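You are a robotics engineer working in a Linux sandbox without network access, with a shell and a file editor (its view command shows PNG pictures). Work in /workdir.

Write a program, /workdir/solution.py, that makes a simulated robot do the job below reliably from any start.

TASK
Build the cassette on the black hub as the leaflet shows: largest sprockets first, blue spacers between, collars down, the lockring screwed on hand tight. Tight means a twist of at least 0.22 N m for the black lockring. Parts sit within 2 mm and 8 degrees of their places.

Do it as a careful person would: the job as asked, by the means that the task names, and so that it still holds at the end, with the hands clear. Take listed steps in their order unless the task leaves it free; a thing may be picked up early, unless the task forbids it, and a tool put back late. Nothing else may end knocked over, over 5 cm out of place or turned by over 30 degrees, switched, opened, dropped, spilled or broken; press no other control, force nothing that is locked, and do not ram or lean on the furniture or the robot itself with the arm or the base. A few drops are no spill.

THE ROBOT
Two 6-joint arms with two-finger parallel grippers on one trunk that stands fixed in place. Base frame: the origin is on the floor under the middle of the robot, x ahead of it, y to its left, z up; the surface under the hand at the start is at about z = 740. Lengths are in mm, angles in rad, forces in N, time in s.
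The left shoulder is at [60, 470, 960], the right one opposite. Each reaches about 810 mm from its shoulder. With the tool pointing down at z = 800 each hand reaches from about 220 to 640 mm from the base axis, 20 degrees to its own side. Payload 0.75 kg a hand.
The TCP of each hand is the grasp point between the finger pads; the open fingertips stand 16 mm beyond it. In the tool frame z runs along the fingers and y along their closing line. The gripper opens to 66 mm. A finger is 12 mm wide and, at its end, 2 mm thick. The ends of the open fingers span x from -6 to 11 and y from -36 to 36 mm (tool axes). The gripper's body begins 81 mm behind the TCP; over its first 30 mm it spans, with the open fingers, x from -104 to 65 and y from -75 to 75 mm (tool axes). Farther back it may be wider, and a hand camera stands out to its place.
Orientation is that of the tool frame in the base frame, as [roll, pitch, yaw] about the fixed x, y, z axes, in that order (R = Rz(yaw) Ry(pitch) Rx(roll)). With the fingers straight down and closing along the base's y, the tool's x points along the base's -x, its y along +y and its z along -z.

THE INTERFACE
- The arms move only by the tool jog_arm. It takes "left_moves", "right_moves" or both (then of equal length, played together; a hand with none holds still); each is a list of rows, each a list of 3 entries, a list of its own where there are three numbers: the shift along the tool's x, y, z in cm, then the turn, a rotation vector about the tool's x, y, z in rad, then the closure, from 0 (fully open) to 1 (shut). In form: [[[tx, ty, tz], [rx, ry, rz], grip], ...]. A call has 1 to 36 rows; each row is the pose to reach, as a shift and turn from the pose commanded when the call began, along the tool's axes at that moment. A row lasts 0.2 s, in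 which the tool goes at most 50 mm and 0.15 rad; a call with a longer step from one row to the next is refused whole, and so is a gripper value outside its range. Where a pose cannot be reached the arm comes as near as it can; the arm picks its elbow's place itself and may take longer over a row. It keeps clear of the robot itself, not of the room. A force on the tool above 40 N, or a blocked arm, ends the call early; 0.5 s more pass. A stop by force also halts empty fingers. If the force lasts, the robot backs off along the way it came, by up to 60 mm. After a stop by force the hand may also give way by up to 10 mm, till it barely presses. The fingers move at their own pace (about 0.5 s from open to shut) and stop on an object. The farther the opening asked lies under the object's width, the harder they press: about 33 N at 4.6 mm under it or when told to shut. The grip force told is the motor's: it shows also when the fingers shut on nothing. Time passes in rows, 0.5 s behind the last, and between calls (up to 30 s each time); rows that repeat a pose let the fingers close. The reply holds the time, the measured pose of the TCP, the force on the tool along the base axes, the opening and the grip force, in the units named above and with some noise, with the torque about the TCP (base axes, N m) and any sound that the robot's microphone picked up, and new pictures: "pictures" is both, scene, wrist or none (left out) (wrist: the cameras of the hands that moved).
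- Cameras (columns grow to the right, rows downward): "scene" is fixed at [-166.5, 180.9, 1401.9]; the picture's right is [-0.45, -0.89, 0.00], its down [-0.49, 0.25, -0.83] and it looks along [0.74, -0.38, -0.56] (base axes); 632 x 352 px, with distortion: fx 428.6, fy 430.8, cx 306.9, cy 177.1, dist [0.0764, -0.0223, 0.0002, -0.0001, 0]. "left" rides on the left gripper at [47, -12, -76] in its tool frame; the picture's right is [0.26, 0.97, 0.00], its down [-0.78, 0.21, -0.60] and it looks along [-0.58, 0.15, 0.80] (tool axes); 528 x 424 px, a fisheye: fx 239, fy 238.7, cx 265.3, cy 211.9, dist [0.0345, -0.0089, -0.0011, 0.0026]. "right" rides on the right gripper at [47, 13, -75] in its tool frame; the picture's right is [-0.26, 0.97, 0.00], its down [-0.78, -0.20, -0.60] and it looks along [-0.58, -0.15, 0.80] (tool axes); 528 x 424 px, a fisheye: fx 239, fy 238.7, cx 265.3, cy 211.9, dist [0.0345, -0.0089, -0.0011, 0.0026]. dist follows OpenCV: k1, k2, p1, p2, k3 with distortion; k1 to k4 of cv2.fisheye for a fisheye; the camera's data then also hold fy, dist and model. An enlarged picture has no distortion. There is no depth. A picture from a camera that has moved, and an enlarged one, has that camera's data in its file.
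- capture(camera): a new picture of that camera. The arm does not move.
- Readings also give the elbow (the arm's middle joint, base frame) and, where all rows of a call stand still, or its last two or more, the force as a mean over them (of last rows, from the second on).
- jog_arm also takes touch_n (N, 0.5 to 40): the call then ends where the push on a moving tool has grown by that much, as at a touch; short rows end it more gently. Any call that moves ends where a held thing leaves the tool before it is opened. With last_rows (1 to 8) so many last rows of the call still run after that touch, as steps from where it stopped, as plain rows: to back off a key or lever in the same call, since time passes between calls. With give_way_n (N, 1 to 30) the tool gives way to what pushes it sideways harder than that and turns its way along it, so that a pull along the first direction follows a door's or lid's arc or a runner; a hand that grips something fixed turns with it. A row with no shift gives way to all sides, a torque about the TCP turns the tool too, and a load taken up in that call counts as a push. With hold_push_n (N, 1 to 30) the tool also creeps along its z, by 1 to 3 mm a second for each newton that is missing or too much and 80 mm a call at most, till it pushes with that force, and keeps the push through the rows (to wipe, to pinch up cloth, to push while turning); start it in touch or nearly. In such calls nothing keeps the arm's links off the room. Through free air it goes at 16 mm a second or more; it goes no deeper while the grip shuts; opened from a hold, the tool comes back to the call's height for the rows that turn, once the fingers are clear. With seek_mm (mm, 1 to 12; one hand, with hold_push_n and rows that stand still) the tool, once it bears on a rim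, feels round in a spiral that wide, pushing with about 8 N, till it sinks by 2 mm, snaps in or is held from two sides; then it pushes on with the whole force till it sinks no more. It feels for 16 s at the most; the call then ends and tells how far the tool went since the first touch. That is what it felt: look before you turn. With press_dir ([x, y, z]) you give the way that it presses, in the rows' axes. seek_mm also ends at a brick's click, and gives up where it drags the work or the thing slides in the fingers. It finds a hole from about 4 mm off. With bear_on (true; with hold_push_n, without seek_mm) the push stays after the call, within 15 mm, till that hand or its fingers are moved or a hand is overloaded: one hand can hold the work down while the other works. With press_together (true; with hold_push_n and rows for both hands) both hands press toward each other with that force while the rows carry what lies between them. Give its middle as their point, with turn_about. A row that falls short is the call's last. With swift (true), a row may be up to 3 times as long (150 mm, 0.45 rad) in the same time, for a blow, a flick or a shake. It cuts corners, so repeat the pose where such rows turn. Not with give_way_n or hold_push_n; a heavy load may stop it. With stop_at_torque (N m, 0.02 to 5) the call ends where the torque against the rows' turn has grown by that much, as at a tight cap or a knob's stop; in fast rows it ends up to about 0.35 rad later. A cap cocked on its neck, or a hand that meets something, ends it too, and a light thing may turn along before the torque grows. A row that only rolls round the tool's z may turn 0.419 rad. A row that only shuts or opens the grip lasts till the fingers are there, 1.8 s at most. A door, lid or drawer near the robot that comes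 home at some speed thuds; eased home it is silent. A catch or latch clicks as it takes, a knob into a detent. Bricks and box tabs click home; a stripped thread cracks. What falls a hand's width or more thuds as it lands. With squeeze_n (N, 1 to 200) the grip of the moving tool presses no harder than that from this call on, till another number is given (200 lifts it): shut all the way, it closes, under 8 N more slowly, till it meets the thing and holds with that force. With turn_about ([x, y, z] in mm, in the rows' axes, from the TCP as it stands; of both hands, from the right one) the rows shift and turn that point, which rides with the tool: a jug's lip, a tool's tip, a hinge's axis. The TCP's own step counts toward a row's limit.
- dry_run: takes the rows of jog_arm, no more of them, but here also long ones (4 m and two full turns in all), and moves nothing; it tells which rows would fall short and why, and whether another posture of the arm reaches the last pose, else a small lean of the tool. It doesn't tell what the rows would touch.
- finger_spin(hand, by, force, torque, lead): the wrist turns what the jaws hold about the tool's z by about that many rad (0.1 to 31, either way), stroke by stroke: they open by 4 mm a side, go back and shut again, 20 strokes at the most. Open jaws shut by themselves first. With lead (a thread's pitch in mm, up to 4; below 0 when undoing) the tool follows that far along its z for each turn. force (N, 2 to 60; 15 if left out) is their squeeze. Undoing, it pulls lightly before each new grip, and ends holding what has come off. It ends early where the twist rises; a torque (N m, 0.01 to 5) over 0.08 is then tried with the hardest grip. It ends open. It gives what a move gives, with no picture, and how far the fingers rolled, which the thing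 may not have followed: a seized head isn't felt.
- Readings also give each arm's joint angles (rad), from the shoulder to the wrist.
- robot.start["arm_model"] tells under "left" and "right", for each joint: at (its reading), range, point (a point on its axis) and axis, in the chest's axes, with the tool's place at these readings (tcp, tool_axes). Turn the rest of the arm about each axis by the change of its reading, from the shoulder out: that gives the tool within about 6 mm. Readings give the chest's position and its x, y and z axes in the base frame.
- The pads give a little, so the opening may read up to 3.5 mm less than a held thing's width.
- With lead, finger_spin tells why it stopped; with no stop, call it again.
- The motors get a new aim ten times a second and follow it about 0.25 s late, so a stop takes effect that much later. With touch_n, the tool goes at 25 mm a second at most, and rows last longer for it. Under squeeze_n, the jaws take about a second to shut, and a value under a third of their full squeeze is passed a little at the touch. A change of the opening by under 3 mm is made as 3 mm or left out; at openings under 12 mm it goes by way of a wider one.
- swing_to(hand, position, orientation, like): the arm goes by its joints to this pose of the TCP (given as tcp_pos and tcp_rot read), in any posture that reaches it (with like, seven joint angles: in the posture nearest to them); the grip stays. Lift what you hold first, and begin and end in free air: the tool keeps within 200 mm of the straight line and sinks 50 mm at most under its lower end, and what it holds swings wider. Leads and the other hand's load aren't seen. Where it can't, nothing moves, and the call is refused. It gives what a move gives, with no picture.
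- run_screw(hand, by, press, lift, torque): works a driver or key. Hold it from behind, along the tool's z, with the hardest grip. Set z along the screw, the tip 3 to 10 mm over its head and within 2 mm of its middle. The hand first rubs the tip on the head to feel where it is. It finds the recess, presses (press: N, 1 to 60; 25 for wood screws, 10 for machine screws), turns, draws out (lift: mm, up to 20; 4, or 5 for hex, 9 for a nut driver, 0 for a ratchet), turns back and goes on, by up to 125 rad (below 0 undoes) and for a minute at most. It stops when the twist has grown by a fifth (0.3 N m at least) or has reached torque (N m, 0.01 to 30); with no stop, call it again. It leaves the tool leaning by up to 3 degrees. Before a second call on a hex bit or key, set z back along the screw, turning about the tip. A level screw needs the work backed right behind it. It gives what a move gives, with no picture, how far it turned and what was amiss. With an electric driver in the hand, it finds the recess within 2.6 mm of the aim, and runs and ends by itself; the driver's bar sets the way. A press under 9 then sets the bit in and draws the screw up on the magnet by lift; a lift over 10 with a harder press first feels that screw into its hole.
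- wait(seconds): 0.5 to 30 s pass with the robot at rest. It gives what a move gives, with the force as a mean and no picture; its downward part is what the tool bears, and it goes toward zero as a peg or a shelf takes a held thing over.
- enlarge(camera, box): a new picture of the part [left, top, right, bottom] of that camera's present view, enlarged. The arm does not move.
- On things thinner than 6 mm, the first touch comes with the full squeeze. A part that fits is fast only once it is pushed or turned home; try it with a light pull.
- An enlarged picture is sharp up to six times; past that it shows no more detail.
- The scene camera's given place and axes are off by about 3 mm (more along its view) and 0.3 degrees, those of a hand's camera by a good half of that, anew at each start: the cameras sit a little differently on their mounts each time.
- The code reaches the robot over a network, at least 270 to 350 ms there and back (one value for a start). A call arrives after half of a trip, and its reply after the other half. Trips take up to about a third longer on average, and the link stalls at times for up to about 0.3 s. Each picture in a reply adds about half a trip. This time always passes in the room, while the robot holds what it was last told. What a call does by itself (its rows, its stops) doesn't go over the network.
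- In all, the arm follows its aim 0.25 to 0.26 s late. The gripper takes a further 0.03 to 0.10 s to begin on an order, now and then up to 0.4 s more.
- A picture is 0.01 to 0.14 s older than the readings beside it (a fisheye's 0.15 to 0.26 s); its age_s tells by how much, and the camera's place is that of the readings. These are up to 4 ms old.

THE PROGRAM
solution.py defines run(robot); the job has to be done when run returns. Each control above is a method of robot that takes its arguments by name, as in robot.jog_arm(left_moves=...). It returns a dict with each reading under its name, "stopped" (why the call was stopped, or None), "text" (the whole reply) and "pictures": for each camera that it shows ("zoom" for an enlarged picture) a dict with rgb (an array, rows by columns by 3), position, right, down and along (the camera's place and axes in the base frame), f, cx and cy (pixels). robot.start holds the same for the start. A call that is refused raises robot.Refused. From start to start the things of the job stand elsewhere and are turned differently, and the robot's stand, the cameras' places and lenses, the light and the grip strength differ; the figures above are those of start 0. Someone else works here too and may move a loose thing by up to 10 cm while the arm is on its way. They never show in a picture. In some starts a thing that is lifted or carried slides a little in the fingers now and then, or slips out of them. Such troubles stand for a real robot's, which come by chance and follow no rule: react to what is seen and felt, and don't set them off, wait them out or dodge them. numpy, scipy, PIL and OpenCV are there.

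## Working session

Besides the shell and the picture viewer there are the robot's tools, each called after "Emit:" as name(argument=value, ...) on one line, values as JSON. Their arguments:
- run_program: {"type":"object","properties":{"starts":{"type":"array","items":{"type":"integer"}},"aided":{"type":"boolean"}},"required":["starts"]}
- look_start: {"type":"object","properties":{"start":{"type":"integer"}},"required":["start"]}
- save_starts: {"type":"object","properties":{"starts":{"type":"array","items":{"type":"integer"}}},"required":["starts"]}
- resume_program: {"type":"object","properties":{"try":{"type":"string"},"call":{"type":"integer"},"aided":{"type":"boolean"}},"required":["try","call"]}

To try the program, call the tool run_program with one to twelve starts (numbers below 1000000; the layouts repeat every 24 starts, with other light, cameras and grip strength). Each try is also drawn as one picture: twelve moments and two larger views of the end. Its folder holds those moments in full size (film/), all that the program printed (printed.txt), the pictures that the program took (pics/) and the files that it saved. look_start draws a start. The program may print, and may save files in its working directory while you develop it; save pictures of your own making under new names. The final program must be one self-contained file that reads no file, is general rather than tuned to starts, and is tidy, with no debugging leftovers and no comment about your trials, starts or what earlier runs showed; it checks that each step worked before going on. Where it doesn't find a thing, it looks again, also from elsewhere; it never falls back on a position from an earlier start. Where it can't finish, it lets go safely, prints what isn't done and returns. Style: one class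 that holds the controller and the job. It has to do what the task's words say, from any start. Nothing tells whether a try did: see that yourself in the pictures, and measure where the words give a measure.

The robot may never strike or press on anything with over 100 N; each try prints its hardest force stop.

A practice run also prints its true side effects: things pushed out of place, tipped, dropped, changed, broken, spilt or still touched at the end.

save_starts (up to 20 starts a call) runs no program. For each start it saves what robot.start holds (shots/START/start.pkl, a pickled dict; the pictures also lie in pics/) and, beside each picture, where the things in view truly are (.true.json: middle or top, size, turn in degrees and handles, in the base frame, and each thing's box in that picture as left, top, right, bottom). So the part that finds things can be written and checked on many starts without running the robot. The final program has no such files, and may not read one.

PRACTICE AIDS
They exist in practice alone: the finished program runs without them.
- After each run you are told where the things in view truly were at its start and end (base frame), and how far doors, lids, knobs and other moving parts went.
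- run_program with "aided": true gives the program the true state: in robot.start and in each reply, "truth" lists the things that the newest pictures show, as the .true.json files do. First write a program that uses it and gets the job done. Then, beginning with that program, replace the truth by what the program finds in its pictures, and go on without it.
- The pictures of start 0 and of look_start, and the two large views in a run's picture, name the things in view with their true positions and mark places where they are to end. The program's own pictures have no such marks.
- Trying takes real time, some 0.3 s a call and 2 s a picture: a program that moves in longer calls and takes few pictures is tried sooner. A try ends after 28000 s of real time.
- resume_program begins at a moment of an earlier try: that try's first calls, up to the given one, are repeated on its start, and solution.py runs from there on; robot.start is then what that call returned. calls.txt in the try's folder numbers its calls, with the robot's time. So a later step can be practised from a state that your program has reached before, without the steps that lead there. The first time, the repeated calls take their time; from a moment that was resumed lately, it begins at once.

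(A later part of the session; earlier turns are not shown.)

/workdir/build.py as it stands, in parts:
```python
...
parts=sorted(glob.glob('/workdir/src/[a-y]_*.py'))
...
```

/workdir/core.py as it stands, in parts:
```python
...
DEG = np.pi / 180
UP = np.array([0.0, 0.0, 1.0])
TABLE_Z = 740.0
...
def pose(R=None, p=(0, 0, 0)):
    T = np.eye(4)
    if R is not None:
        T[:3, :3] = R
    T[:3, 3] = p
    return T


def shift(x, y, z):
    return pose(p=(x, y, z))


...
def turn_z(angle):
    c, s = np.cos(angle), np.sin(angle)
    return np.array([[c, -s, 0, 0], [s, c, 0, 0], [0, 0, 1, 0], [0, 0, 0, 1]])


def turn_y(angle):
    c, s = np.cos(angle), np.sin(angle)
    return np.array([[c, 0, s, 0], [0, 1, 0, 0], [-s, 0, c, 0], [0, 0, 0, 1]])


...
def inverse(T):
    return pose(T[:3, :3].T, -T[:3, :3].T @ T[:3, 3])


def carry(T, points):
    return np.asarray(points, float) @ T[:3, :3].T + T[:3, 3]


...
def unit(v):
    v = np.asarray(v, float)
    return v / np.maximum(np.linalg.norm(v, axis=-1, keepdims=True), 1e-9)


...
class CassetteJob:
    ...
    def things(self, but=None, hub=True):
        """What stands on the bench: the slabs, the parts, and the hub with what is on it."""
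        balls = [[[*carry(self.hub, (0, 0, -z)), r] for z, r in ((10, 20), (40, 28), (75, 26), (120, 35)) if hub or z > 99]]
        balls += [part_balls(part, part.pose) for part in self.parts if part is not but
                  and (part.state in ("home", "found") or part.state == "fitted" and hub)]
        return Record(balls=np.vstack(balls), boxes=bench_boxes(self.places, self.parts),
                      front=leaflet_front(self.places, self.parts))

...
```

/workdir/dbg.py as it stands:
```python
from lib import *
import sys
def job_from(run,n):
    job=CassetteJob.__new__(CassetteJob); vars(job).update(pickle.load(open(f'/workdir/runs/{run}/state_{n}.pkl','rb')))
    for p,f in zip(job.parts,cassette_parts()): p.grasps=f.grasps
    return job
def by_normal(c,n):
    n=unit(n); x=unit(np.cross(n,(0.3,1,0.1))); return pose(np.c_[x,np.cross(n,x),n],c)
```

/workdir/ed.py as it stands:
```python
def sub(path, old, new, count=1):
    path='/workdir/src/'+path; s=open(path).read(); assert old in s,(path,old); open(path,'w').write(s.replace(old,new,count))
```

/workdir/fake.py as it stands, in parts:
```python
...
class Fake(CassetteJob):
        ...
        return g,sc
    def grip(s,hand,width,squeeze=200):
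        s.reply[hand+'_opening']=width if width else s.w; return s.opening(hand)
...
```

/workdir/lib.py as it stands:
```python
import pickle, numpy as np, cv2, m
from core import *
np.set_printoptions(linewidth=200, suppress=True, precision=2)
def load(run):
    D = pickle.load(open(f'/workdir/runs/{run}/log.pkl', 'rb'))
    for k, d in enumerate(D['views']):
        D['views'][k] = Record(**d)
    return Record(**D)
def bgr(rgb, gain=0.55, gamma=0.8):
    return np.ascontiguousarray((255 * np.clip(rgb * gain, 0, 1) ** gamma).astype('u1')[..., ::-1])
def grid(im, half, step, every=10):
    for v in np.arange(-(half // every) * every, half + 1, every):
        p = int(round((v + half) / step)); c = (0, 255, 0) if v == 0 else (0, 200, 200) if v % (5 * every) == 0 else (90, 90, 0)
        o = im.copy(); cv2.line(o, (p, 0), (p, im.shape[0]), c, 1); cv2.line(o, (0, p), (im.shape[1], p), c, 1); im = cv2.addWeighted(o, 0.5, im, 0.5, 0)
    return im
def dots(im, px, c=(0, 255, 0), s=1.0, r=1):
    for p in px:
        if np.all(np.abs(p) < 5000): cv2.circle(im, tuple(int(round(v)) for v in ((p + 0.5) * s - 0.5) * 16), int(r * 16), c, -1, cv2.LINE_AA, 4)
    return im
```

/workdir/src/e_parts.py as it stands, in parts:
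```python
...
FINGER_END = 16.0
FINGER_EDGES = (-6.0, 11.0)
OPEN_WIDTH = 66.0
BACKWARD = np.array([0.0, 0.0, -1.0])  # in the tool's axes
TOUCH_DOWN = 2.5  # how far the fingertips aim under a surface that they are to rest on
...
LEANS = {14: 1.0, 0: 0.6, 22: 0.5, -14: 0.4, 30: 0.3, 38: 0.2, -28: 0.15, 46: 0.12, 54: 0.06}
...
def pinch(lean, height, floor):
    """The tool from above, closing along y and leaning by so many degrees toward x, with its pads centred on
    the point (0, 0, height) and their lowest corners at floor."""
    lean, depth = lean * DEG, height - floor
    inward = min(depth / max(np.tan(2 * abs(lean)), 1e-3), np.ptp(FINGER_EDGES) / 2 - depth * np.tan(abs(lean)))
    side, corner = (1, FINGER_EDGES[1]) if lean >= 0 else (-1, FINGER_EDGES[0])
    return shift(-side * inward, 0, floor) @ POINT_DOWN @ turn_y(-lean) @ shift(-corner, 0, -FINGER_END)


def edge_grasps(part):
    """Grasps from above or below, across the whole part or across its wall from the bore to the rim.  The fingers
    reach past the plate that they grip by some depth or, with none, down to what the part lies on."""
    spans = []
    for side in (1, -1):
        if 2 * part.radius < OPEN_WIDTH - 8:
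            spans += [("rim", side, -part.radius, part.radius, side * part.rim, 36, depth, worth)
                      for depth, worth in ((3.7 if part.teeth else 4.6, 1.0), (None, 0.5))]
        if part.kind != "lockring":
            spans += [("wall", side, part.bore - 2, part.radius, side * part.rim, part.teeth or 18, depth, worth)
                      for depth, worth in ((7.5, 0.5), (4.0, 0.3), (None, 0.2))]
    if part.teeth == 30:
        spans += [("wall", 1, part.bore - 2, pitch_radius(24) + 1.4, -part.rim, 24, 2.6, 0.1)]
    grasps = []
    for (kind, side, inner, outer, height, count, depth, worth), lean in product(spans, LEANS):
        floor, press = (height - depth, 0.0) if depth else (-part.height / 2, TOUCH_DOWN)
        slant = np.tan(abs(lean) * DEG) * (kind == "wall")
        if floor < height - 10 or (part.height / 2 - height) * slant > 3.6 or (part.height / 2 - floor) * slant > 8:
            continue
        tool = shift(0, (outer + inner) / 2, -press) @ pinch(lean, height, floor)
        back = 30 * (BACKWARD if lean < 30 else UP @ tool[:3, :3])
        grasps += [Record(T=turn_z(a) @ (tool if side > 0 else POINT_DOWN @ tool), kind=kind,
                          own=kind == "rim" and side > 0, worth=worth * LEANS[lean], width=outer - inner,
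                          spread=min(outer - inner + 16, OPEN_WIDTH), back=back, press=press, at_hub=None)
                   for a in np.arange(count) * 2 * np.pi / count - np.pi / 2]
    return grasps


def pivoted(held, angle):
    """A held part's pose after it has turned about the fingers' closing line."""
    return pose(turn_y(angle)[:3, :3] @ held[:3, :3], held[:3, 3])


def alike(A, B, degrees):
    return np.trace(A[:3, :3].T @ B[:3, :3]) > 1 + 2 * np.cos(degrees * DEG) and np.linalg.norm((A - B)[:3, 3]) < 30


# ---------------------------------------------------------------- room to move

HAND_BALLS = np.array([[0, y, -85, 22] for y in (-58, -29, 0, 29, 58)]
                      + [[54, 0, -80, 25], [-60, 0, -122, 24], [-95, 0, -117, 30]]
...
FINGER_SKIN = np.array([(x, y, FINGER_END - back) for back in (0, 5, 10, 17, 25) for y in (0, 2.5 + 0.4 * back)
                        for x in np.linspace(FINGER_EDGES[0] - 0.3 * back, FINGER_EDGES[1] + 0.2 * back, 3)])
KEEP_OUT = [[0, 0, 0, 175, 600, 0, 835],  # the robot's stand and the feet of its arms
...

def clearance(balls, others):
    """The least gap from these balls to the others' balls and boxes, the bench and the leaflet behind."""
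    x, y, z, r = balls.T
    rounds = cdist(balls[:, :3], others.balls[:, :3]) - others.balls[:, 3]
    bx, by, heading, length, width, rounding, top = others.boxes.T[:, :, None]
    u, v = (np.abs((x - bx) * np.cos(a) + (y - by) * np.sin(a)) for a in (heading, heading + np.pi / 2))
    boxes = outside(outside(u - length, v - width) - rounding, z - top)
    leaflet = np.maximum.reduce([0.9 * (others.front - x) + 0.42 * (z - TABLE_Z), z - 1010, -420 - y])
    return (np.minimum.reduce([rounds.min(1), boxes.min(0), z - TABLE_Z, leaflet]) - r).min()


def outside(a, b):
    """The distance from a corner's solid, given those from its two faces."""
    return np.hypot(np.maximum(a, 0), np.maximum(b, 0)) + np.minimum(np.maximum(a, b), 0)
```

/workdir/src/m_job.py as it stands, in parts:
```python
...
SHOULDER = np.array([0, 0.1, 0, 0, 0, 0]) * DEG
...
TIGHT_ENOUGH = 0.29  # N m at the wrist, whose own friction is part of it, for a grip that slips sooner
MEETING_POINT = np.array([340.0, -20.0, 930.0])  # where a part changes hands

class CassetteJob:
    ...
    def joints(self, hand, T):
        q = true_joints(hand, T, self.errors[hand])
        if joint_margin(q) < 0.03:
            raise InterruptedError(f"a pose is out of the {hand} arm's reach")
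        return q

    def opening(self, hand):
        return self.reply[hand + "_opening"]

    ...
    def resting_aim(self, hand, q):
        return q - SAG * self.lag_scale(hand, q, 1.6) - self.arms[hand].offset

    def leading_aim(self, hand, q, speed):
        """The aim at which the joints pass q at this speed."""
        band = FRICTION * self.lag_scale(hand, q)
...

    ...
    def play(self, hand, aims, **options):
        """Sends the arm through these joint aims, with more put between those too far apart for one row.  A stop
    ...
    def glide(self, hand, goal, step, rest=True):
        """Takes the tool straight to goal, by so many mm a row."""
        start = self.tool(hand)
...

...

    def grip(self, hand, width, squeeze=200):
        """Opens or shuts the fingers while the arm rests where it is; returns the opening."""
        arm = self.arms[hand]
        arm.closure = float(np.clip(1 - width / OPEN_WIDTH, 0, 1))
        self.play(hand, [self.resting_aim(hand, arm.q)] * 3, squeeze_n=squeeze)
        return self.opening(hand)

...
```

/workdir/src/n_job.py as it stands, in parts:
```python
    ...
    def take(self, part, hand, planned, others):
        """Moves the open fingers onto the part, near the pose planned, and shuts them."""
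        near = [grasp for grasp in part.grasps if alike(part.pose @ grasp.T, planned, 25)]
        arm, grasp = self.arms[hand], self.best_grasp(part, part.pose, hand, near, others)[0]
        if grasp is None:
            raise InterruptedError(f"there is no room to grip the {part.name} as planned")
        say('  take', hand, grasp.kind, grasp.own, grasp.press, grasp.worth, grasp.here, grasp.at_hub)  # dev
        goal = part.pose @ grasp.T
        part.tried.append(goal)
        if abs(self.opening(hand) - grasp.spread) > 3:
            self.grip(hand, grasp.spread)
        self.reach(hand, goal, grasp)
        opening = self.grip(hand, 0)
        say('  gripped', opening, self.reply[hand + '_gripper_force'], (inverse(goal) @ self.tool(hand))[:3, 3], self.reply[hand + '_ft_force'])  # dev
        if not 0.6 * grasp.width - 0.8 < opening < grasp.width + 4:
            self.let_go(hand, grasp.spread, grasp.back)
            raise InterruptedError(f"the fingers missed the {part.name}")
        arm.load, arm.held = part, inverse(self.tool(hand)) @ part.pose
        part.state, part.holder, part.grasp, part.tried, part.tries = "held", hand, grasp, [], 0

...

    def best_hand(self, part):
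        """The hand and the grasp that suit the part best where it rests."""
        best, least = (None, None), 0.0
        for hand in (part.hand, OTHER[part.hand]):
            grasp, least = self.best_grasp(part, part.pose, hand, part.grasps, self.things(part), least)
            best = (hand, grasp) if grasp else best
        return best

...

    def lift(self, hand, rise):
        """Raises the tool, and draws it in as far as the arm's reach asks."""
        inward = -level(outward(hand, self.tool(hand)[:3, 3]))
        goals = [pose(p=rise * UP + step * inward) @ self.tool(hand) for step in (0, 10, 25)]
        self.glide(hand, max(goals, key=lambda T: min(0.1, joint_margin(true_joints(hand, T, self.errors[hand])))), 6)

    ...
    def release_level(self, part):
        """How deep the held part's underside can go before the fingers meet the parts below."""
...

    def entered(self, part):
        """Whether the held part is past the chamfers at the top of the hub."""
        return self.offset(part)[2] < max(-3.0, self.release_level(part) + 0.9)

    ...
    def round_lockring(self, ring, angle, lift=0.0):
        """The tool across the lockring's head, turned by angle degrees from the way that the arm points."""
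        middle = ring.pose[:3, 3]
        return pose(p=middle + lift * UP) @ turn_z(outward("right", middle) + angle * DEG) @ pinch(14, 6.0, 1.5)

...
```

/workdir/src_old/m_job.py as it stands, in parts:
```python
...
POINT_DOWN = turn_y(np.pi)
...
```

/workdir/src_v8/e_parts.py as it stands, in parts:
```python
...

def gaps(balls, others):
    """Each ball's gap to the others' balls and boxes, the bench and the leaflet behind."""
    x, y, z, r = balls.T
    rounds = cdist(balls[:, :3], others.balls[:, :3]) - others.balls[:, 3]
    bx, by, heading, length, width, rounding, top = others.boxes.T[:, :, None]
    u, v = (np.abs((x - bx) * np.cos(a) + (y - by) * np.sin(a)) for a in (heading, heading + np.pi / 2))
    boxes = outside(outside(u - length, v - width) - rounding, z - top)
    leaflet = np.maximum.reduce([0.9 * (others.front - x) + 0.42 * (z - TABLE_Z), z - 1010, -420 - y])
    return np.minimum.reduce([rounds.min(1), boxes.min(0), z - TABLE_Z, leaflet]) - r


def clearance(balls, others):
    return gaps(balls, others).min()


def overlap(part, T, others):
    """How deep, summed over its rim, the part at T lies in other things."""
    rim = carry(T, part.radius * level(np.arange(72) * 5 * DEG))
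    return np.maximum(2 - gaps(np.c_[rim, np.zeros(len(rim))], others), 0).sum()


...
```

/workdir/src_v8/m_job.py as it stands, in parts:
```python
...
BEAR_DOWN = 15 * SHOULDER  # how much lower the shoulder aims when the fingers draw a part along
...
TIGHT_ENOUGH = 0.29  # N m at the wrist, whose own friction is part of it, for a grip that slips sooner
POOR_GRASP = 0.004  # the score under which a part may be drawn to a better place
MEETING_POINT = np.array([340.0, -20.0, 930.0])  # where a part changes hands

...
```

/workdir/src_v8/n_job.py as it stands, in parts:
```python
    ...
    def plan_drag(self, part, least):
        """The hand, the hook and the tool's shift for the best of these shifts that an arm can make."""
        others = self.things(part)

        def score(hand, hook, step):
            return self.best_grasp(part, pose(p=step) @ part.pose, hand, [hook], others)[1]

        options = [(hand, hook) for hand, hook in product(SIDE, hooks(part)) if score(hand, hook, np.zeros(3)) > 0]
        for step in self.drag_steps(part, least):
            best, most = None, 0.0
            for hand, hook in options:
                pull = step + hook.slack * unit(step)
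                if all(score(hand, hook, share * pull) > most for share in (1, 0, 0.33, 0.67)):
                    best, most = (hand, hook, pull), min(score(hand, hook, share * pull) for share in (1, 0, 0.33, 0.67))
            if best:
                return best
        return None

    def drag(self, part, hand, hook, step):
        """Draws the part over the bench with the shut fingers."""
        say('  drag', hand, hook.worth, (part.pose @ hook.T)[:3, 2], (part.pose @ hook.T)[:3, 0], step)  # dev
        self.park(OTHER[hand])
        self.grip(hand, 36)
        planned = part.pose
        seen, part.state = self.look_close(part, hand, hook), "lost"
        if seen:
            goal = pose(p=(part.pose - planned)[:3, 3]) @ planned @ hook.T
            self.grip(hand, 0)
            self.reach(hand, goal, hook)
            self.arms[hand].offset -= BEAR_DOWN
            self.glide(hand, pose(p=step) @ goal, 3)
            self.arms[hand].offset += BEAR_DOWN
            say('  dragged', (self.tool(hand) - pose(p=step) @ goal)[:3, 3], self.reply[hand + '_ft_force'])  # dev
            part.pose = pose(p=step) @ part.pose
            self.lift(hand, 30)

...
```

```bash
cd /workdir && python3 - <<'EOF'
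from ed import sub
def cut(fn, start, end):
    s=open('/workdir/src/'+fn).read()
    a=s.index(start); b=s.index(end,a)
    open('/workdir/src/'+fn,'w').write(s[:a]+s[b:])
def old(fn,start,end):
    s=open('/workdir/src_v8/'+fn).read(); a=s.index(start); return s[a:s.index(end,a)]
sub('e_parts.py','FINGER_EDGES = (-6.0, 11.0)','FINGER_EDGES = (-3.5, 8.5)')
sub('e_parts.py','FINGER_EDGES[0] - 0.3 * back, FINGER_EDGES[1] + 0.2 * back','FINGER_EDGES[0] - 0.4 * back, FINGER_EDGES[1] + 0.35 * back')
sub('e_parts.py','depth / max(np.tan(2 * abs(lean)), 1e-3)','depth / np.tan(2 * abs(lean) + 1e-3)')
cut('e_parts.py','def edge_grasps(part):','def pivoted(')
sub('e_parts.py','def pivoted(','''def edge_grasps(part):
    """Grasps from above or below, across the whole part or across its wall from the bore to the rim.  The fingers
    reach past the widest plate by some depth or, with none, down to what the part lies on; if that plate itself
    lies there, only upright fingers get a hold on it."""
    spans = []
    if 2 * part.radius < OPEN_WIDTH - 8:
        spans += [("rim", -part.radius, 36, depth, worth)
                  for depth, worth in ((3.1 if part.teeth else 4.0, 1.0), (None, 0.5))]
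    if part.kind != "lockring":
        spans += [("wall", part.bore - 2, part.teeth or 18, depth, worth)
                  for depth, worth in ((7.0, 0.5), (3.5, 0.25), (None, 0.25))]
    grasps = []
    for (kind, inner, count, depth, worth), side, lean in product(spans, (1, -1), LEANS):
        height, width = side * part.rim, part.radius - inner
        floor, press = (height - depth, 0.0) if depth else (-part.height / 2, TOUCH_DOWN)
        slant = np.tan(abs(lean) * DEG) * (kind == "wall")
        too_deep = floor < height - 10 or (part.height / 2 - height) * slant > 3.6 or (part.height / 2 - floor) * slant > 8
        if too_deep or lean and height - floor < 1:
            continue
        tool = shift(0, (part.radius + inner) / 2, -press) @ pinch(lean, height, floor)
        back = 30 * (BACKWARD if lean < 30 else UP @ tool[:3, :3])
        grasps += [Record(T=turn_z(a) @ (tool if side > 0 else POINT_DOWN @ tool), kind=kind,
                          own=kind == "rim" and side > 0, worth=worth * LEANS[lean], width=width,
                          spread=min(width + 16, OPEN_WIDTH), back=back, press=press, at_hub=None)
                   for a in np.arange(count) * 2 * np.pi / count - np.pi / 2]
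    return grasps


def hooks(part):
    """Poses of the shut fingers in the bore of a resting part, the deeper the better, in the form of grasps."""
    tip = np.array([(x, y, FINGER_END) for x in FINGER_EDGES for y in (-2, 2)])
    found = []
    for heading, lean, roll in product(range(0, 360, 20), (0, 14, 26, 38, 48), range(0, 360, 45)):
        R = turn_z(heading * DEG) @ POINT_DOWN @ turn_y(-lean * DEG) @ turn_z(roll * DEG)
        corners = carry(R, tip)
        lowest = corners[corners[:, 2].argmin()]
        point = np.r_[(lowest + corners.mean(0))[:2] / 2, lowest[2] + TOUCH_DOWN + part.height / 2]
        found += [Record(T=inverse(part.pose) @ pose(p=part.pose[:3, 3] - point - depth * UP) @ R, kind="hook",
                         own=False, worth=worth * (1 - lean / 100), width=0, spread=0, back=30 * UP @ R[:3, :3],
                         press=TOUCH_DOWN) for depth, worth in ((8, 1.0), (4, 0.7), (0, 0.4))]
    return found


def pivoted(''')
sub('e_parts.py','''def clearance(balls, others):
    """The least gap from these balls to the others' balls and boxes, the bench and the leaflet behind."""''','''def gaps(balls, others):
    """Each ball's gap to the others' balls and boxes, the bench and the leaflet behind."""''')
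sub('e_parts.py','''    return (np.minimum.reduce([rounds.min(1), boxes.min(0), z - TABLE_Z, leaflet]) - r).min()
''','''    return np.minimum.reduce([rounds.min(1), boxes.min(0), z - TABLE_Z, leaflet]) - r


def clearance(balls, others):
    return gaps(balls, others).min()


'''+old('e_parts.py','def overlap(','def outside(').rstrip()+'\n')
sub('m_job.py','MEETING_POINT =','POOR_GRASP = 0.004  # the score under which a part may be drawn to a better place\nMEETING_POINT =')
cut('n_job.py','    def best_hand(','    def lift(')
sub('n_job.py','    def lift(',old('n_job.py','    def best_hand(','    def lift(')+'    def lift(')
sub('n_job.py','pull = step + hook.slack * unit(step)','pull = step + (part.bore - 4) * unit(step)')
sub('n_job.py','pinch(14, 6.0, 1.5)','pinch(14, 6.0, 2.1)')
sub('n_job.py','self.release_level(part) + 0.9','self.release_level(part) + 1.0')
EOF
python3 build.py; cat t_drag.py; grep -n "BEAR_DOWN" src/*.py; ls runs/035_start41/state*
```

```text
from dbg import *
import time
for run,n,i,c,nv in (('033_start12',37,0,(614.9,15.7,743.3),(0,0,-1)),('033_start7',36,0,(612.5,4.6,744.3),(0,0,-1)),('032_start12',37,0,(611,-12,744.6),(0,0,-1)),('032_start12',37,0,(611,-30,744.6),(0,0,-1)),('032_start12',37,0,(610.7,-1.8,744.6),(0,0,1)),('031_start3',290,4,(518.75,-48.5,765),(0.01,.39,.92)),('031_start3',1667,10,(600,-105,746),(0,0,1)),('031_start3',290,4,(615,-60,741),(0,0,1))):
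    j=job_from(run,n); p=j.parts[i]; p.state,p.pose,p.tried='found',by_normal(c,nv),[]
    t0=time.time(); h,g,s=j.best_hand(p,p.pose,p.grasps); print(p.name,c,h,g and (g.kind,g.worth,g.press,(p.pose@g.T)[:3,2],true_joints(h,p.pose@g.T,j.errors[h])),'%.4f'%s,'%.1fs'%(time.time()-t0))
    if s<POOR_GRASP:
        t0=time.time(); pl=j.plan_drag(p,2*s); print('    drag',pl and (pl[0],pl[1].worth,(p.pose@pl[1].T)[:3,2],pl[2]),'%.1fs'%(time.time()-t0))
src/n_job.py:218:            self.arms[hand].offset -= BEAR_DOWN
src/n_job.py:220:            self.arms[hand].offset += BEAR_DOWN
runs/035_start41/state_36.pkl
runs/035_start41/state_385.pkl
runs/035_start41/state_400.pkl
runs/035_start41/state_417.pkl
runs/035_start41/state_431.pkl
runs/035_start41/state_455.pkl
runs/035_start41/state_471.pkl
runs/035_start41/state_490.pkl
runs/035_start41/state_506.pkl
runs/035_start41/state_52.pkl
runs/035_start41/state_526.pkl
runs/035_start41/state_540.pkl
runs/035_start41/state_558.pkl
runs/035_start41/state_577.pkl
runs/035_start41/state_592.pkl
runs/035_start41/state_612.pkl
runs/035_start41/state_70.pkl
```

```bash
cd /workdir && python3 - <<'EOF'
from ed import sub
sub('m_job.py','''    def grip(self, hand, width, squeeze=200):
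        """Opens or shuts the fingers while the arm rests where it is; returns the opening."""
        arm = self.arms[hand]
        arm.closure = float(np.clip(1 - width / OPEN_WIDTH, 0, 1))
        self.play(hand, [self.resting_aim(hand, arm.q)] * 3, squeeze_n=squeeze)
''','''    def grip(self, hand, width, squeeze=200, down_to=None):
        """Opens or shuts the fingers while the arm rests where it is, or bears down to a pose; returns the opening."""
        arm = self.arms[hand]
        arm.closure = float(np.clip(1 - width / OPEN_WIDTH, 0, 1))
        aim = (self.resting_aim(hand, arm.q) if down_to is None else
               self.leading_aim(hand, self.joints(hand, down_to), 10 * SHOULDER))
        self.play(hand, [aim] * 3, squeeze_n=squeeze)
''')
sub('n_job.py','''        opening = self.grip(hand, 0)
''','''        opening = self.grip(hand, 0, down_to=goal if grasp.press else None)
''')
sub('n_job.py','''            self.arms[hand].offset -= BEAR_DOWN
            self.glide(hand, pose(p=step) @ goal, 3)
            self.arms[hand].offset += BEAR_DOWN
''','''            self.glide(hand, pose(p=-3 * UP) @ goal, 3, rest=False)
            self.glide(hand, pose(p=step - 3 * UP) @ goal, 3)
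''')
sub('n_job.py','''            part.pose = pose(p=step) @ part.pose
''','''            part.pose = pose(p=step - (part.bore - 4) * unit(step)) @ part.pose
''')
EOF
sed -i 's/def grip(s,hand,width,squeeze=200):/def grip(s,hand,width,squeeze=200,down_to=None):/' fake.py
python3 build.py; cat > t_drag.py <<'EOF'
from dbg import *
import time
def show(j,p,c,nv,steps=4):
  p.state,p.pose,p.tried='found',by_normal(c,nv),[]
  for k in range(steps):
    t0=time.time(); h,g,s=j.best_hand(p,p.pose,p.grasps); print(' '*k,p.name,p.pose[:3,3],h,g and (g.kind,g.worth,g.press,(p.pose@g.T)[:3,2]),'%.4f'%s,'%.1fs'%(time.time()-t0))
    if s>=POOR_GRASP: return
    t0=time.time(); pl=j.plan_drag(p,2*s); print('    drag',pl and (pl[0],round(pl[1].worth,2),(p.pose@pl[1].T)[:3,2],pl[2]),'%.1fs'%(time.time()-t0))
    if not pl: return
    p.pose=pose(p=pl[2]-12.2*unit(pl[2]))@p.pose
if __name__=='__main__':
  j=job_from('035_start41',612); show(j,j.parts[8],(435.6,-136.2,755),(0.52,0.25,0.82))
  j=job_from('035_start41',400); print(j.places)
  for c in ((545,0,741),(560,60,741),(600,-20,741),(610,-130,741),(590,150,741),(380,-40,741),(230,0,741),(195,90,741)):
    show(j,j.parts[2],c,(0,0,1))
EOF
python3 t_drag.py
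```

```text
 13-tooth sprocket [ 435.6 -136.2  755. ] None None 0.0000 0.4s
    drag ('right', 0.43, array([ 0.47, -0.4 , -0.79]), array([-18.6 ,  32.22,   0.  ])) 1.4s
  13-tooth sprocket [ 423.1  -114.55  755.  ] right ('face', 0.5, 0.0, array([ 0.85, -0.04, -0.53])) 0.0144 0.3s
{'board': array([ 422.84, -238.01,   -0.95]), 'holder': array([446.91,  80.09,  -1.8 ]), 'foot': array([ 504.12, -107.19,   -1.57])}
 21-tooth sprocket [545.   0. 741.] None None 0.0000 0.1s
    drag ('left', 0.25, array([ 0.11, -0.61, -0.79]), array([-10.8 ,  61.26,   0.  ])) 0.6s
  21-tooth sprocket [536.32  49.24 741.  ] None None 0.0000 0.1s
    drag None 0.7s
 21-tooth sprocket [560.  60. 741.] None None 0.0000 0.1s
    drag ('left', 0.3, array([ 0.08, -0.43, -0.9 ]), array([-10.8 ,  61.26,   0.  ])) 0.9s
  21-tooth sprocket [551.32 109.24 741.  ] left ('wall', 0.15, 2.5, array([ 0.,  0., -1.])) 0.0018 0.2s
    drag None 0.8s
 21-tooth sprocket [600. -20. 741.] None None 0.0000 0.1s
    drag None 0.6s
 21-tooth sprocket [ 610. -130.  741.] None None 0.0000 0.1s
    drag ('right', 0.25, array([ 0.11,  0.61, -0.79]), array([-16.01, -90.8 ,   0.  ])) 0.8s
  21-tooth sprocket [ 596.11 -208.78  741.  ] right ('wall', 0.15, 2.5, array([-0.,  0., -1.])) 0.0051 0.2s
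 21-tooth sprocket [590. 150. 741.] left ('wall', 0.15, 2.5, array([ 0.,  0., -1.])) 0.0012 0.1s
    drag ('left', 0.3, array([ 0.34, -0.28, -0.9 ]), array([-34.96,  12.72,   0.  ])) 1.3s
  21-tooth sprocket [566.51 158.55 741.  ] left ('wall', 0.15, 2.5, array([ 0.,  0., -1.])) 0.0039 0.2s
    drag None 1.0s
 21-tooth sprocket [380. -40. 741.] right ('wall', 0.15, 2.5, array([-0.,  0., -1.])) 0.0161 0.3s
 21-tooth sprocket [230.   0. 741.] right ('wall', 0.15, 2.5, array([ 0., -0., -1.])) 0.0144 0.4s
 21-tooth sprocket [195.  90. 741.] None None 0.0000 0.4s
    drag ('left', 0.3, array([-0.44,  0.  , -0.9 ]), array([58.45, 21.27,  0.  ])) 3.8s
  21-tooth sprocket [241.98 107.1  741.  ] left ('wall', 0.15, 2.5, array([ 0., -0., -1.])) 0.0133 0.3s
```

```bash
cd /workdir && for f in runs/03[134]*/dev.txt; do awk -v f=$f '/## drop/{d=$0; w=1} w&&/confirm/&&$NF>0.3{print f,d,"->",$0; w=0}' $f; done | sed 's/runs.//; s/.dev.txt//; s/  */ /g; s/## drop//; s/confirm//' | cut -c1-200; cat > t_map.py <<'EOF'
from dbg import *
import sys
def outcome(j,p,c,nv,steps=5):
  p.state,p.pose,p.tried='found',by_normal(c,nv),[]
  if overlap(p,shift(0,0,2)@p.pose,j.things(p))>25: return '#'
  for k in range(steps):
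    h,g,s=j.best_hand(p,p.pose,p.grasps)
    if g: return str(k)
    pl=j.plan_drag(p,2*s)
    if not pl: return 'X' if k==0 else 'x'
    p.pose=pose(p=pl[2]-12.2*unit(pl[2]))@p.pose
  return '?'
run,n,i=sys.argv[1],int(sys.argv[2]),int(sys.argv[3])
j=job_from(run,n); p=j.parts[i]; print(p.name,j.places)
ys=range(240,-300,-30); print('    '+' '.join(f'{y:4d}' for y in ys))
for x in range(650,180,-30):
    print(x,' '.join('   '+outcome(j,p,(x,y,740+p.height/2),(0,0,1)) for y in ys),flush=True)
EOF
time python3 t_map.py 035_start41 400 2
```

```text
031_start3  sprocket cluster early [518.03 39.28 867.37] ->  [520.24 41.9 811.9 ] [ 0.07 -1. 0.02] 0.49
031_start3  first spacer early [ 429.26 -289.04 818.64] ->  [ 429.96 -289.42 762.74] [ 0. -0. 1.] 0.57
031_start3  21-tooth sprocket high [515.47 116.09 891.93] ->  [513.99 126.52 777.54] [ 0.05 -0.57 0.82] 0.67
031_start3  second spacer high [ 556.81 -258.63 874.68] ->  [ 556.64 -259.58 746.09] [0.26 0.15 0.95] 0.52
031_start3  19-tooth sprocket early [519.72 1.73 838.31] ->  [522.02 -41.14 772.29] [0.01 0.13 0.99] 0.67
031_start3  third spacer early [ 508.3 -438.28 798.57] ->  [ 507.45 -437.59 758.09] [-0.32 0.19 0.93] 0.62
031_start3  17-tooth sprocket early [507.05 159.2 834.44] ->  [501.66 205.67 747.46] [-0.01 0.18 0.98] 0.66
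031_start3  15-tooth sprocket early [513.67 78.76 818.81] ->  [514.83 81.15 781.2 ] [ 0.05 -1. -0.01] 0.55
031_start3  13-tooth sprocket early [ 498.74 -251.98 801.91] ->  [ 519.85 -221.7 751.33] [0.35 0.31 0.88] 0.73
031_start3  11-tooth sprocket high [ 487.31 -322.21 836.6 ] ->  [ 481.53 -324.2 751.28] [ 0. -0. 1.] 0.65
031_start3  lockring high [ 582.98 -324.89 817.4 ] ->  [ 616.87 -303.87 739.72] [-0.02 0.01 -1. ] 0.4
031_start9  sprocket cluster early [474.66 49.5 850.82] ->  [476.79 51.16 811.25] [ 0.36 -0.93 -0.02] 0.6
031_start9  first spacer high [365.81 -98.28 838.67] ->  [369.61 -97.93 763.13] [-0.46 -0.07 0.88] 0.49
031_start9  21-tooth sprocket high [477.12 141.15 847.59] ->  [551.3 198.71 755.78] [-0.21 -0.28 0.94] 0.71
031_start9  second spacer high [ 417.75 -186.33 804.22] ->  [ 420.2 -184.32 761.35] [-0.35 -0.26 0.9 ] 0.5
031_start9  19-tooth sprocket high [454.39 -42.89 974.22] ->  [438.86 -81.32 761.69] [0.26 0.07 0.96] 0.68
031_start9  third spacer high [ 398.51 -262.71 816.53] ->  [ 394.59 -264.32 759.64] [0.32 0.22 0.92] 0.59
031_start9  17-tooth sprocket high [486.37 179.53 855.63] ->  [461.42 250.26 741.23] [-0. 0. 1.] 0.67
031_start9  15-tooth sprocket high [557. 133.35 882.16] ->  [470.06 229.39 747.93] [-0.02 -0.18 -0.98] 0.64
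031_start9  11-tooth sprocket high [ 380.67 -179.78 823.45] ->  [ 379.31 -180.57 759.44] [0.33 0.16 0.93] 0.66
031_start9  lockring early [ 456.64 -256.64 800.83] ->  [ 456.83 -255.58 755.42] [0. 0. 1.] 0.72
033_start12  sprocket cluster [569.11 -24.52 964.44] ->  [614.88 15.71 743.26] [ 0. 0. -1.] 0.52
033_start12  first spacer [ 429.03 -199.03 793.37] ->  [ 428.68 -200.23 763.96] [-0. -0. 1.] 0.67
033_start12  21-tooth sprocket [444.59 161.41 925.1 ] ->  [453.57 170.14 775.81] [-0.09 -0.57 0.82] 0.59
033_start12  second spacer [ 503.13 -109.02 933.67] ->  [ 386.03 -152.3 741.45] [-0. -0. 1.] 0.72
033_start12  third spacer [ 194.66 -272.54 845.67] ->  [ 250.96 -265.61 742.4 ] [-0. -0.01 1. ] 0.49
033_start12  17-tooth sprocket [442.96 207.41 839.11] ->  [447.02 256.14 745.68] [0.03 0.17 0.99] 0.63
033_start12  15-tooth sprocket [433.01 126.95 825.84] ->  [430.44 124.82 779.92] [0.16 0.99 0. ] 0.35
033_start12  11-tooth sprocket [343.5 1.66 911.91] ->  [ 417.39 -138.16 742.2 ] [ 0. 0. -1.] 0.51
033_start12  lockring [ 400.62 -394.25 857.89] ->  [ 355.74 -464.91 746.07] [-0. 0. -1.] 0.66
033_start7  sprocket cluster [ 513.9 39.16 1013.18] ->  [612.5 4.59 744.34] [-0. -0. -1.] 0.58
033_start7  first spacer [ 511.33 -103.85 918.82] ->  [ 217.48 -167.89 744.17] [-0. 0.01 1. ] 0.51
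033_start7  21-tooth sprocket [508.95 129.8 846.99] ->  [509.16 131.3 793.66] [ 0.2 0.98 -0. ] 0.56
033_start7  second spacer [ 516.07 -110.72 924.93] ->  [ 592.96 -169.09 741.15] [ 0. -0.01 1. ] 0.69
033_start7  19-tooth sprocket [484.73 12.25 827.76] ->  [485.87 13.96 789.8 ] [ 0.19 0.98 -0.04] 0.6
033_start7  third spacer [ 498.84 -114.31 932.22] ->  [ 314.37 -104.49 743.44] [ 0.01 -0. 1. ] 0.68
033_start7  17-tooth sprocket [516.55 204.41 842.73] ->  [512.88 172.21 768.53] [0. 0. 1.] 0.73
033_start7  15-tooth sprocket [499.39 85.29 833.35] ->  [499.42 82.49 780.88] [0.19 0.98 0.07] 0.38
033_start7  13-tooth sprocket [ 479.98 -140.53 970.96] ->  [ 512.21 -205.03 742.75] [ 0. -0. 1.] 0.72
033_start7  11-tooth sprocket [ 512.99 -104. 911.97] ->  [ 512.08 -104.34 886.44] [ 0.03 -0.01 1. ] 0.32
033_start7  lockring [ 532.79 -181.11 918.72] ->  [ 492.75 -267.51 764.86] [-0.47 -0.07 -0.88] 0.73
034_start12  sprocket cluster [567.37 -22.55 965.61] [-0.07 -0.28 0.96] ->  [604.26 54.88 744.14] [-0. 0.01 -1. ] 0.53
034_start16  sprocket cluster [421.02 56.49 869.02] [-0.14 -0.99 -0.01] ->  [422.37 57.25 810.48] [-0.14 -0.99 -0.02] 0.54
034_start21  sprocket cluster [ 508.13 -105.54 921.69] [-0. 0. 1.] ->  [ 486.61 -270.63 772.26] [-0.17 0.13 -0.98] 0.64
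034_start3  sprocket cluster [525.2 76.43 934.86] [ 0.15 -0.89 0.42] ->  [538.1 54.11 809.51] [ 0.08 -0.98 -0.19] 0.48
034_start7  sprocket cluster [ 511.82 37.9 1013.97] [-0.07 -0.69 0.72] ->  [616.57 -27.21 743.22] [ 0.01 -0. 1. ] 0.59
21-tooth sprocket {'board': array([ 422.84, -238.01,   -0.95]), 'holder': array([446.91,  80.09,  -1.8 ]), 'foot': array([ 504.12, -107.19,   -1.57])}
     240  210  180  150  120   90   60   30    0  -30  -60  -90 -120 -150 -180 -210 -240 -270
650    #    #    1    1    1    1    2    X    X    X    X    2    2    1    1    1    1    0
620    #    #    1    1    1    1    1    2    x    X    X    X    1    1    1    0    0    0
590    #    #    0    0    1    1    1    1    2    X    #    #    #    #    0    0    0    0
560    #    #    0    0    0    1    1    2    3    #    #    #    #    #    #    0    #    #
530    #    0    #    #    #    #    #    X    x    #    #    #    #    #    #    #    #    #
500    0    #    #    #    #    #    #    #    #    #    #    #    #    #    #    #    #    #
470    0    #    #    #    #    #    #    #    #    #    #    #    #    #    #    #    #    #
440    0    #    #    #    #    #    #    #    #    #    #    #    #    #    #    #    #    #
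410    0    #    #    #    #    #    #    #    #    #    #    #    #    #    #    #    #    #
380    0    0    #    #    #    #    #    #    #    #    0    #    #    #    #    #    #    #
350    0    0    0    0    0    0    #    #    #    #    0    0    #    #    #    #    #    #
320    0    0    0    0    0    0    0    0    0    0    0    0    #    #    #    #    #    #
290    0    0    0    0    0    0    0    0    0    0    0    0    0    #    #    #    #    0
260    0    0    0    0    0    0    0    0    0    0    0    0    0    0    0    0    0    0
230    0    0    0    0    0    0    0    0    0    0    0    0    0    0    0    0    0    0
200    #    #    #    #    #    #    #    #    #    #    #    #    #    #    #    #    #    #
real	1m24.814s
user	1m24.984s
sys	0m0.020s
```

```bash
cd /workdir && ls && wc -l src/*.py && cat build.py && cat src/z_dev.py
```

```text
a.txt
b.txt
build.py
calls.py
core.py
dbg.py
dev.txt
dv.py
ed.py
err0.py
err1.py
fake.py
fake2.py
fit0.py
fitg.py
geo.py
hubs.py
lay.py
lib.py
lib0.py
m.py
mont.py
pics
pl.py
runs
shots
show.py
solution.py
src
src_old
src_v5
src_v6
src_v7
src_v8
start0
t1.py
t2.py
t3.py
t_blk.py
t_conf.py
t_cov.py
t_drag.py
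t_far.py
t_flat.py
t_map.py
t_route.py
t_seen.py
t_side.py
t_spot.py
t_stand.py
t_why.py
tab.py
unw.py
v
x1.py
x2.py
x3.py
x4.py
x5.py
x6.py
x7.py
zz_all.py
    20 src/a_head.py
   196 src/b_geom.py
    95 src/c_cam.py
   124 src/d_bench.py
   219 src/e_parts.py
   125 src/e_shape.py
   107 src/f_fit.py
    77 src/g_spot.py
   380 src/m_job.py
   631 src/n_job.py
    53 src/z_dev.py
    27 src/zz_flat.py
    31 src/zz_probe.py
  2085 total
import glob,sys
parts=sorted(glob.glob('/workdir/src/[a-y]_*.py'))
core=''.join(open(p).read() for p in parts)
open('/workdir/core.py','w').write(core+'\n\ndef say(*a): pass\ndef keep(*a, **k): pass\ndef mark(*a): pass\n')
if sys.argv[1:]==['final']:
    open('/workdir/solution.py','w').write(''.join(l for l in core.splitlines(True) if not l.rstrip().endswith('# dev')))
elif len(sys.argv)>1:
    open('/workdir/solution.py','w').write(core+''.join(open(p).read() for p in sys.argv[1:]))


import pickle, traceback, time
np.set_printoptions(linewidth=200, suppress=True, precision=2)
LOG = []
OUT = open('dev.txt', 'w')
def say(*a):
    print(*[round(float(x), 2) if isinstance(x, (float, np.floating)) else x for x in a], file=OUT, flush=True)
class Spy:
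    def __init__(self, robot):
        self._r = robot; self.start = robot.start; self.Refused = robot.Refused; self.n = 0
    def __getattr__(self, name):
        def call(**k):
            r = getattr(self._r, name)(**k); self.n += 1
            LOG.append((name, k, {a: b for a, b in r.items() if a not in ('text', 'pictures')}))
            if r.get('stopped') or any('reach' in a for a in r): say('call', self.n, name, 't', r.get('t'), 'STOP', r.get('stopped'), [(a, r[a]) for a in r if 'reach' in a], r.get('left_tcp_pos'), r.get('right_tcp_pos'))
            if r.get('heard'): say('call', self.n, 'heard', r['heard'])
            return r
        return call
VIEWS = []
T0 = time.time()
def keep(view, tag, part=None, T=None, hub=None):
    d = next((d for d in VIEWS[::-1] if d['id'] == id(view)), None)
    if d is not None and tag == 'spot' and T is None: d['rgb'] = cv2.resize(d['rgb'], None, fx=1/3, fy=1/3, interpolation=cv2.INTER_AREA)
    if d is not None: d.update(tag=tag, part=part and part.name, fit=T, hub=hub, covers=view.covers, guess=None if part is None else part.pose)
def mark(job, name):
    say('##', name, 'call', job.robot.n, 't', job.reply.get('t'), 'real', int(time.time() - T0))
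    state = {k: v for k, v in vars(job).items() if k != 'robot' and not callable(v)}
    state['reply'] = {k: v for k, v in job.reply.items() if k != 'pictures'}
    state['arms'] = {h: Record(**vars(a)) for h, a in job.arms.items()}
    for a in state['arms'].values():
        if hasattr(a, 'lens'): a.lens = Record(**{**vars(a.lens), 'rgb': np.zeros(a.lens.rgb.shape, bool)[..., :1], 'free': None, 'maps': None})
    pickle.dump(state, open('state_%d.pkl' % job.robot.n, 'wb'))
def dev(job_steps, resume=None):
    def run(robot):
        if resume:
            job = CassetteJob.__new__(CassetteJob); vars(job).update(pickle.load(open('/workdir/runs/%s/state_%d.pkl' % resume, 'rb')))
            job.robot = Spy(robot); job.robot.n = resume[1]
        else:
            job = CassetteJob(Spy(robot))
        def placed(v, _f=job.placed):
            v = _f(v); d = {k: x for k, x in vars(v).items() if k not in ('free', 'maps')}; d['rgb'] = np.clip(v.rgb * v.balance + 0.5, 0, 255).astype('u1'); d['call'] = job.robot.n
            d['tools'] = {h: job.tool(h) for h in SIDE}; d['open'] = {h: job.reply[h + '_opening'] for h in SIDE}; d['id'] = id(v)
            VIEWS.append(d); return v
        job.placed = placed
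        try:
            job_steps(job)
        except Exception:
            print(traceback.format_exc()[-1500:]); say('CRASH', traceback.format_exc()[-1500:])
        say('## end call', job.robot.n, 't', job.reply.get('t'), 'real', int(time.time() - T0))
        pickle.dump(dict(log=LOG, views=VIEWS, errors=job.errors, places=job.places, hub=job.hub), open('log.pkl', 'wb'))
    return run
run = dev(CassetteJob.build)
```

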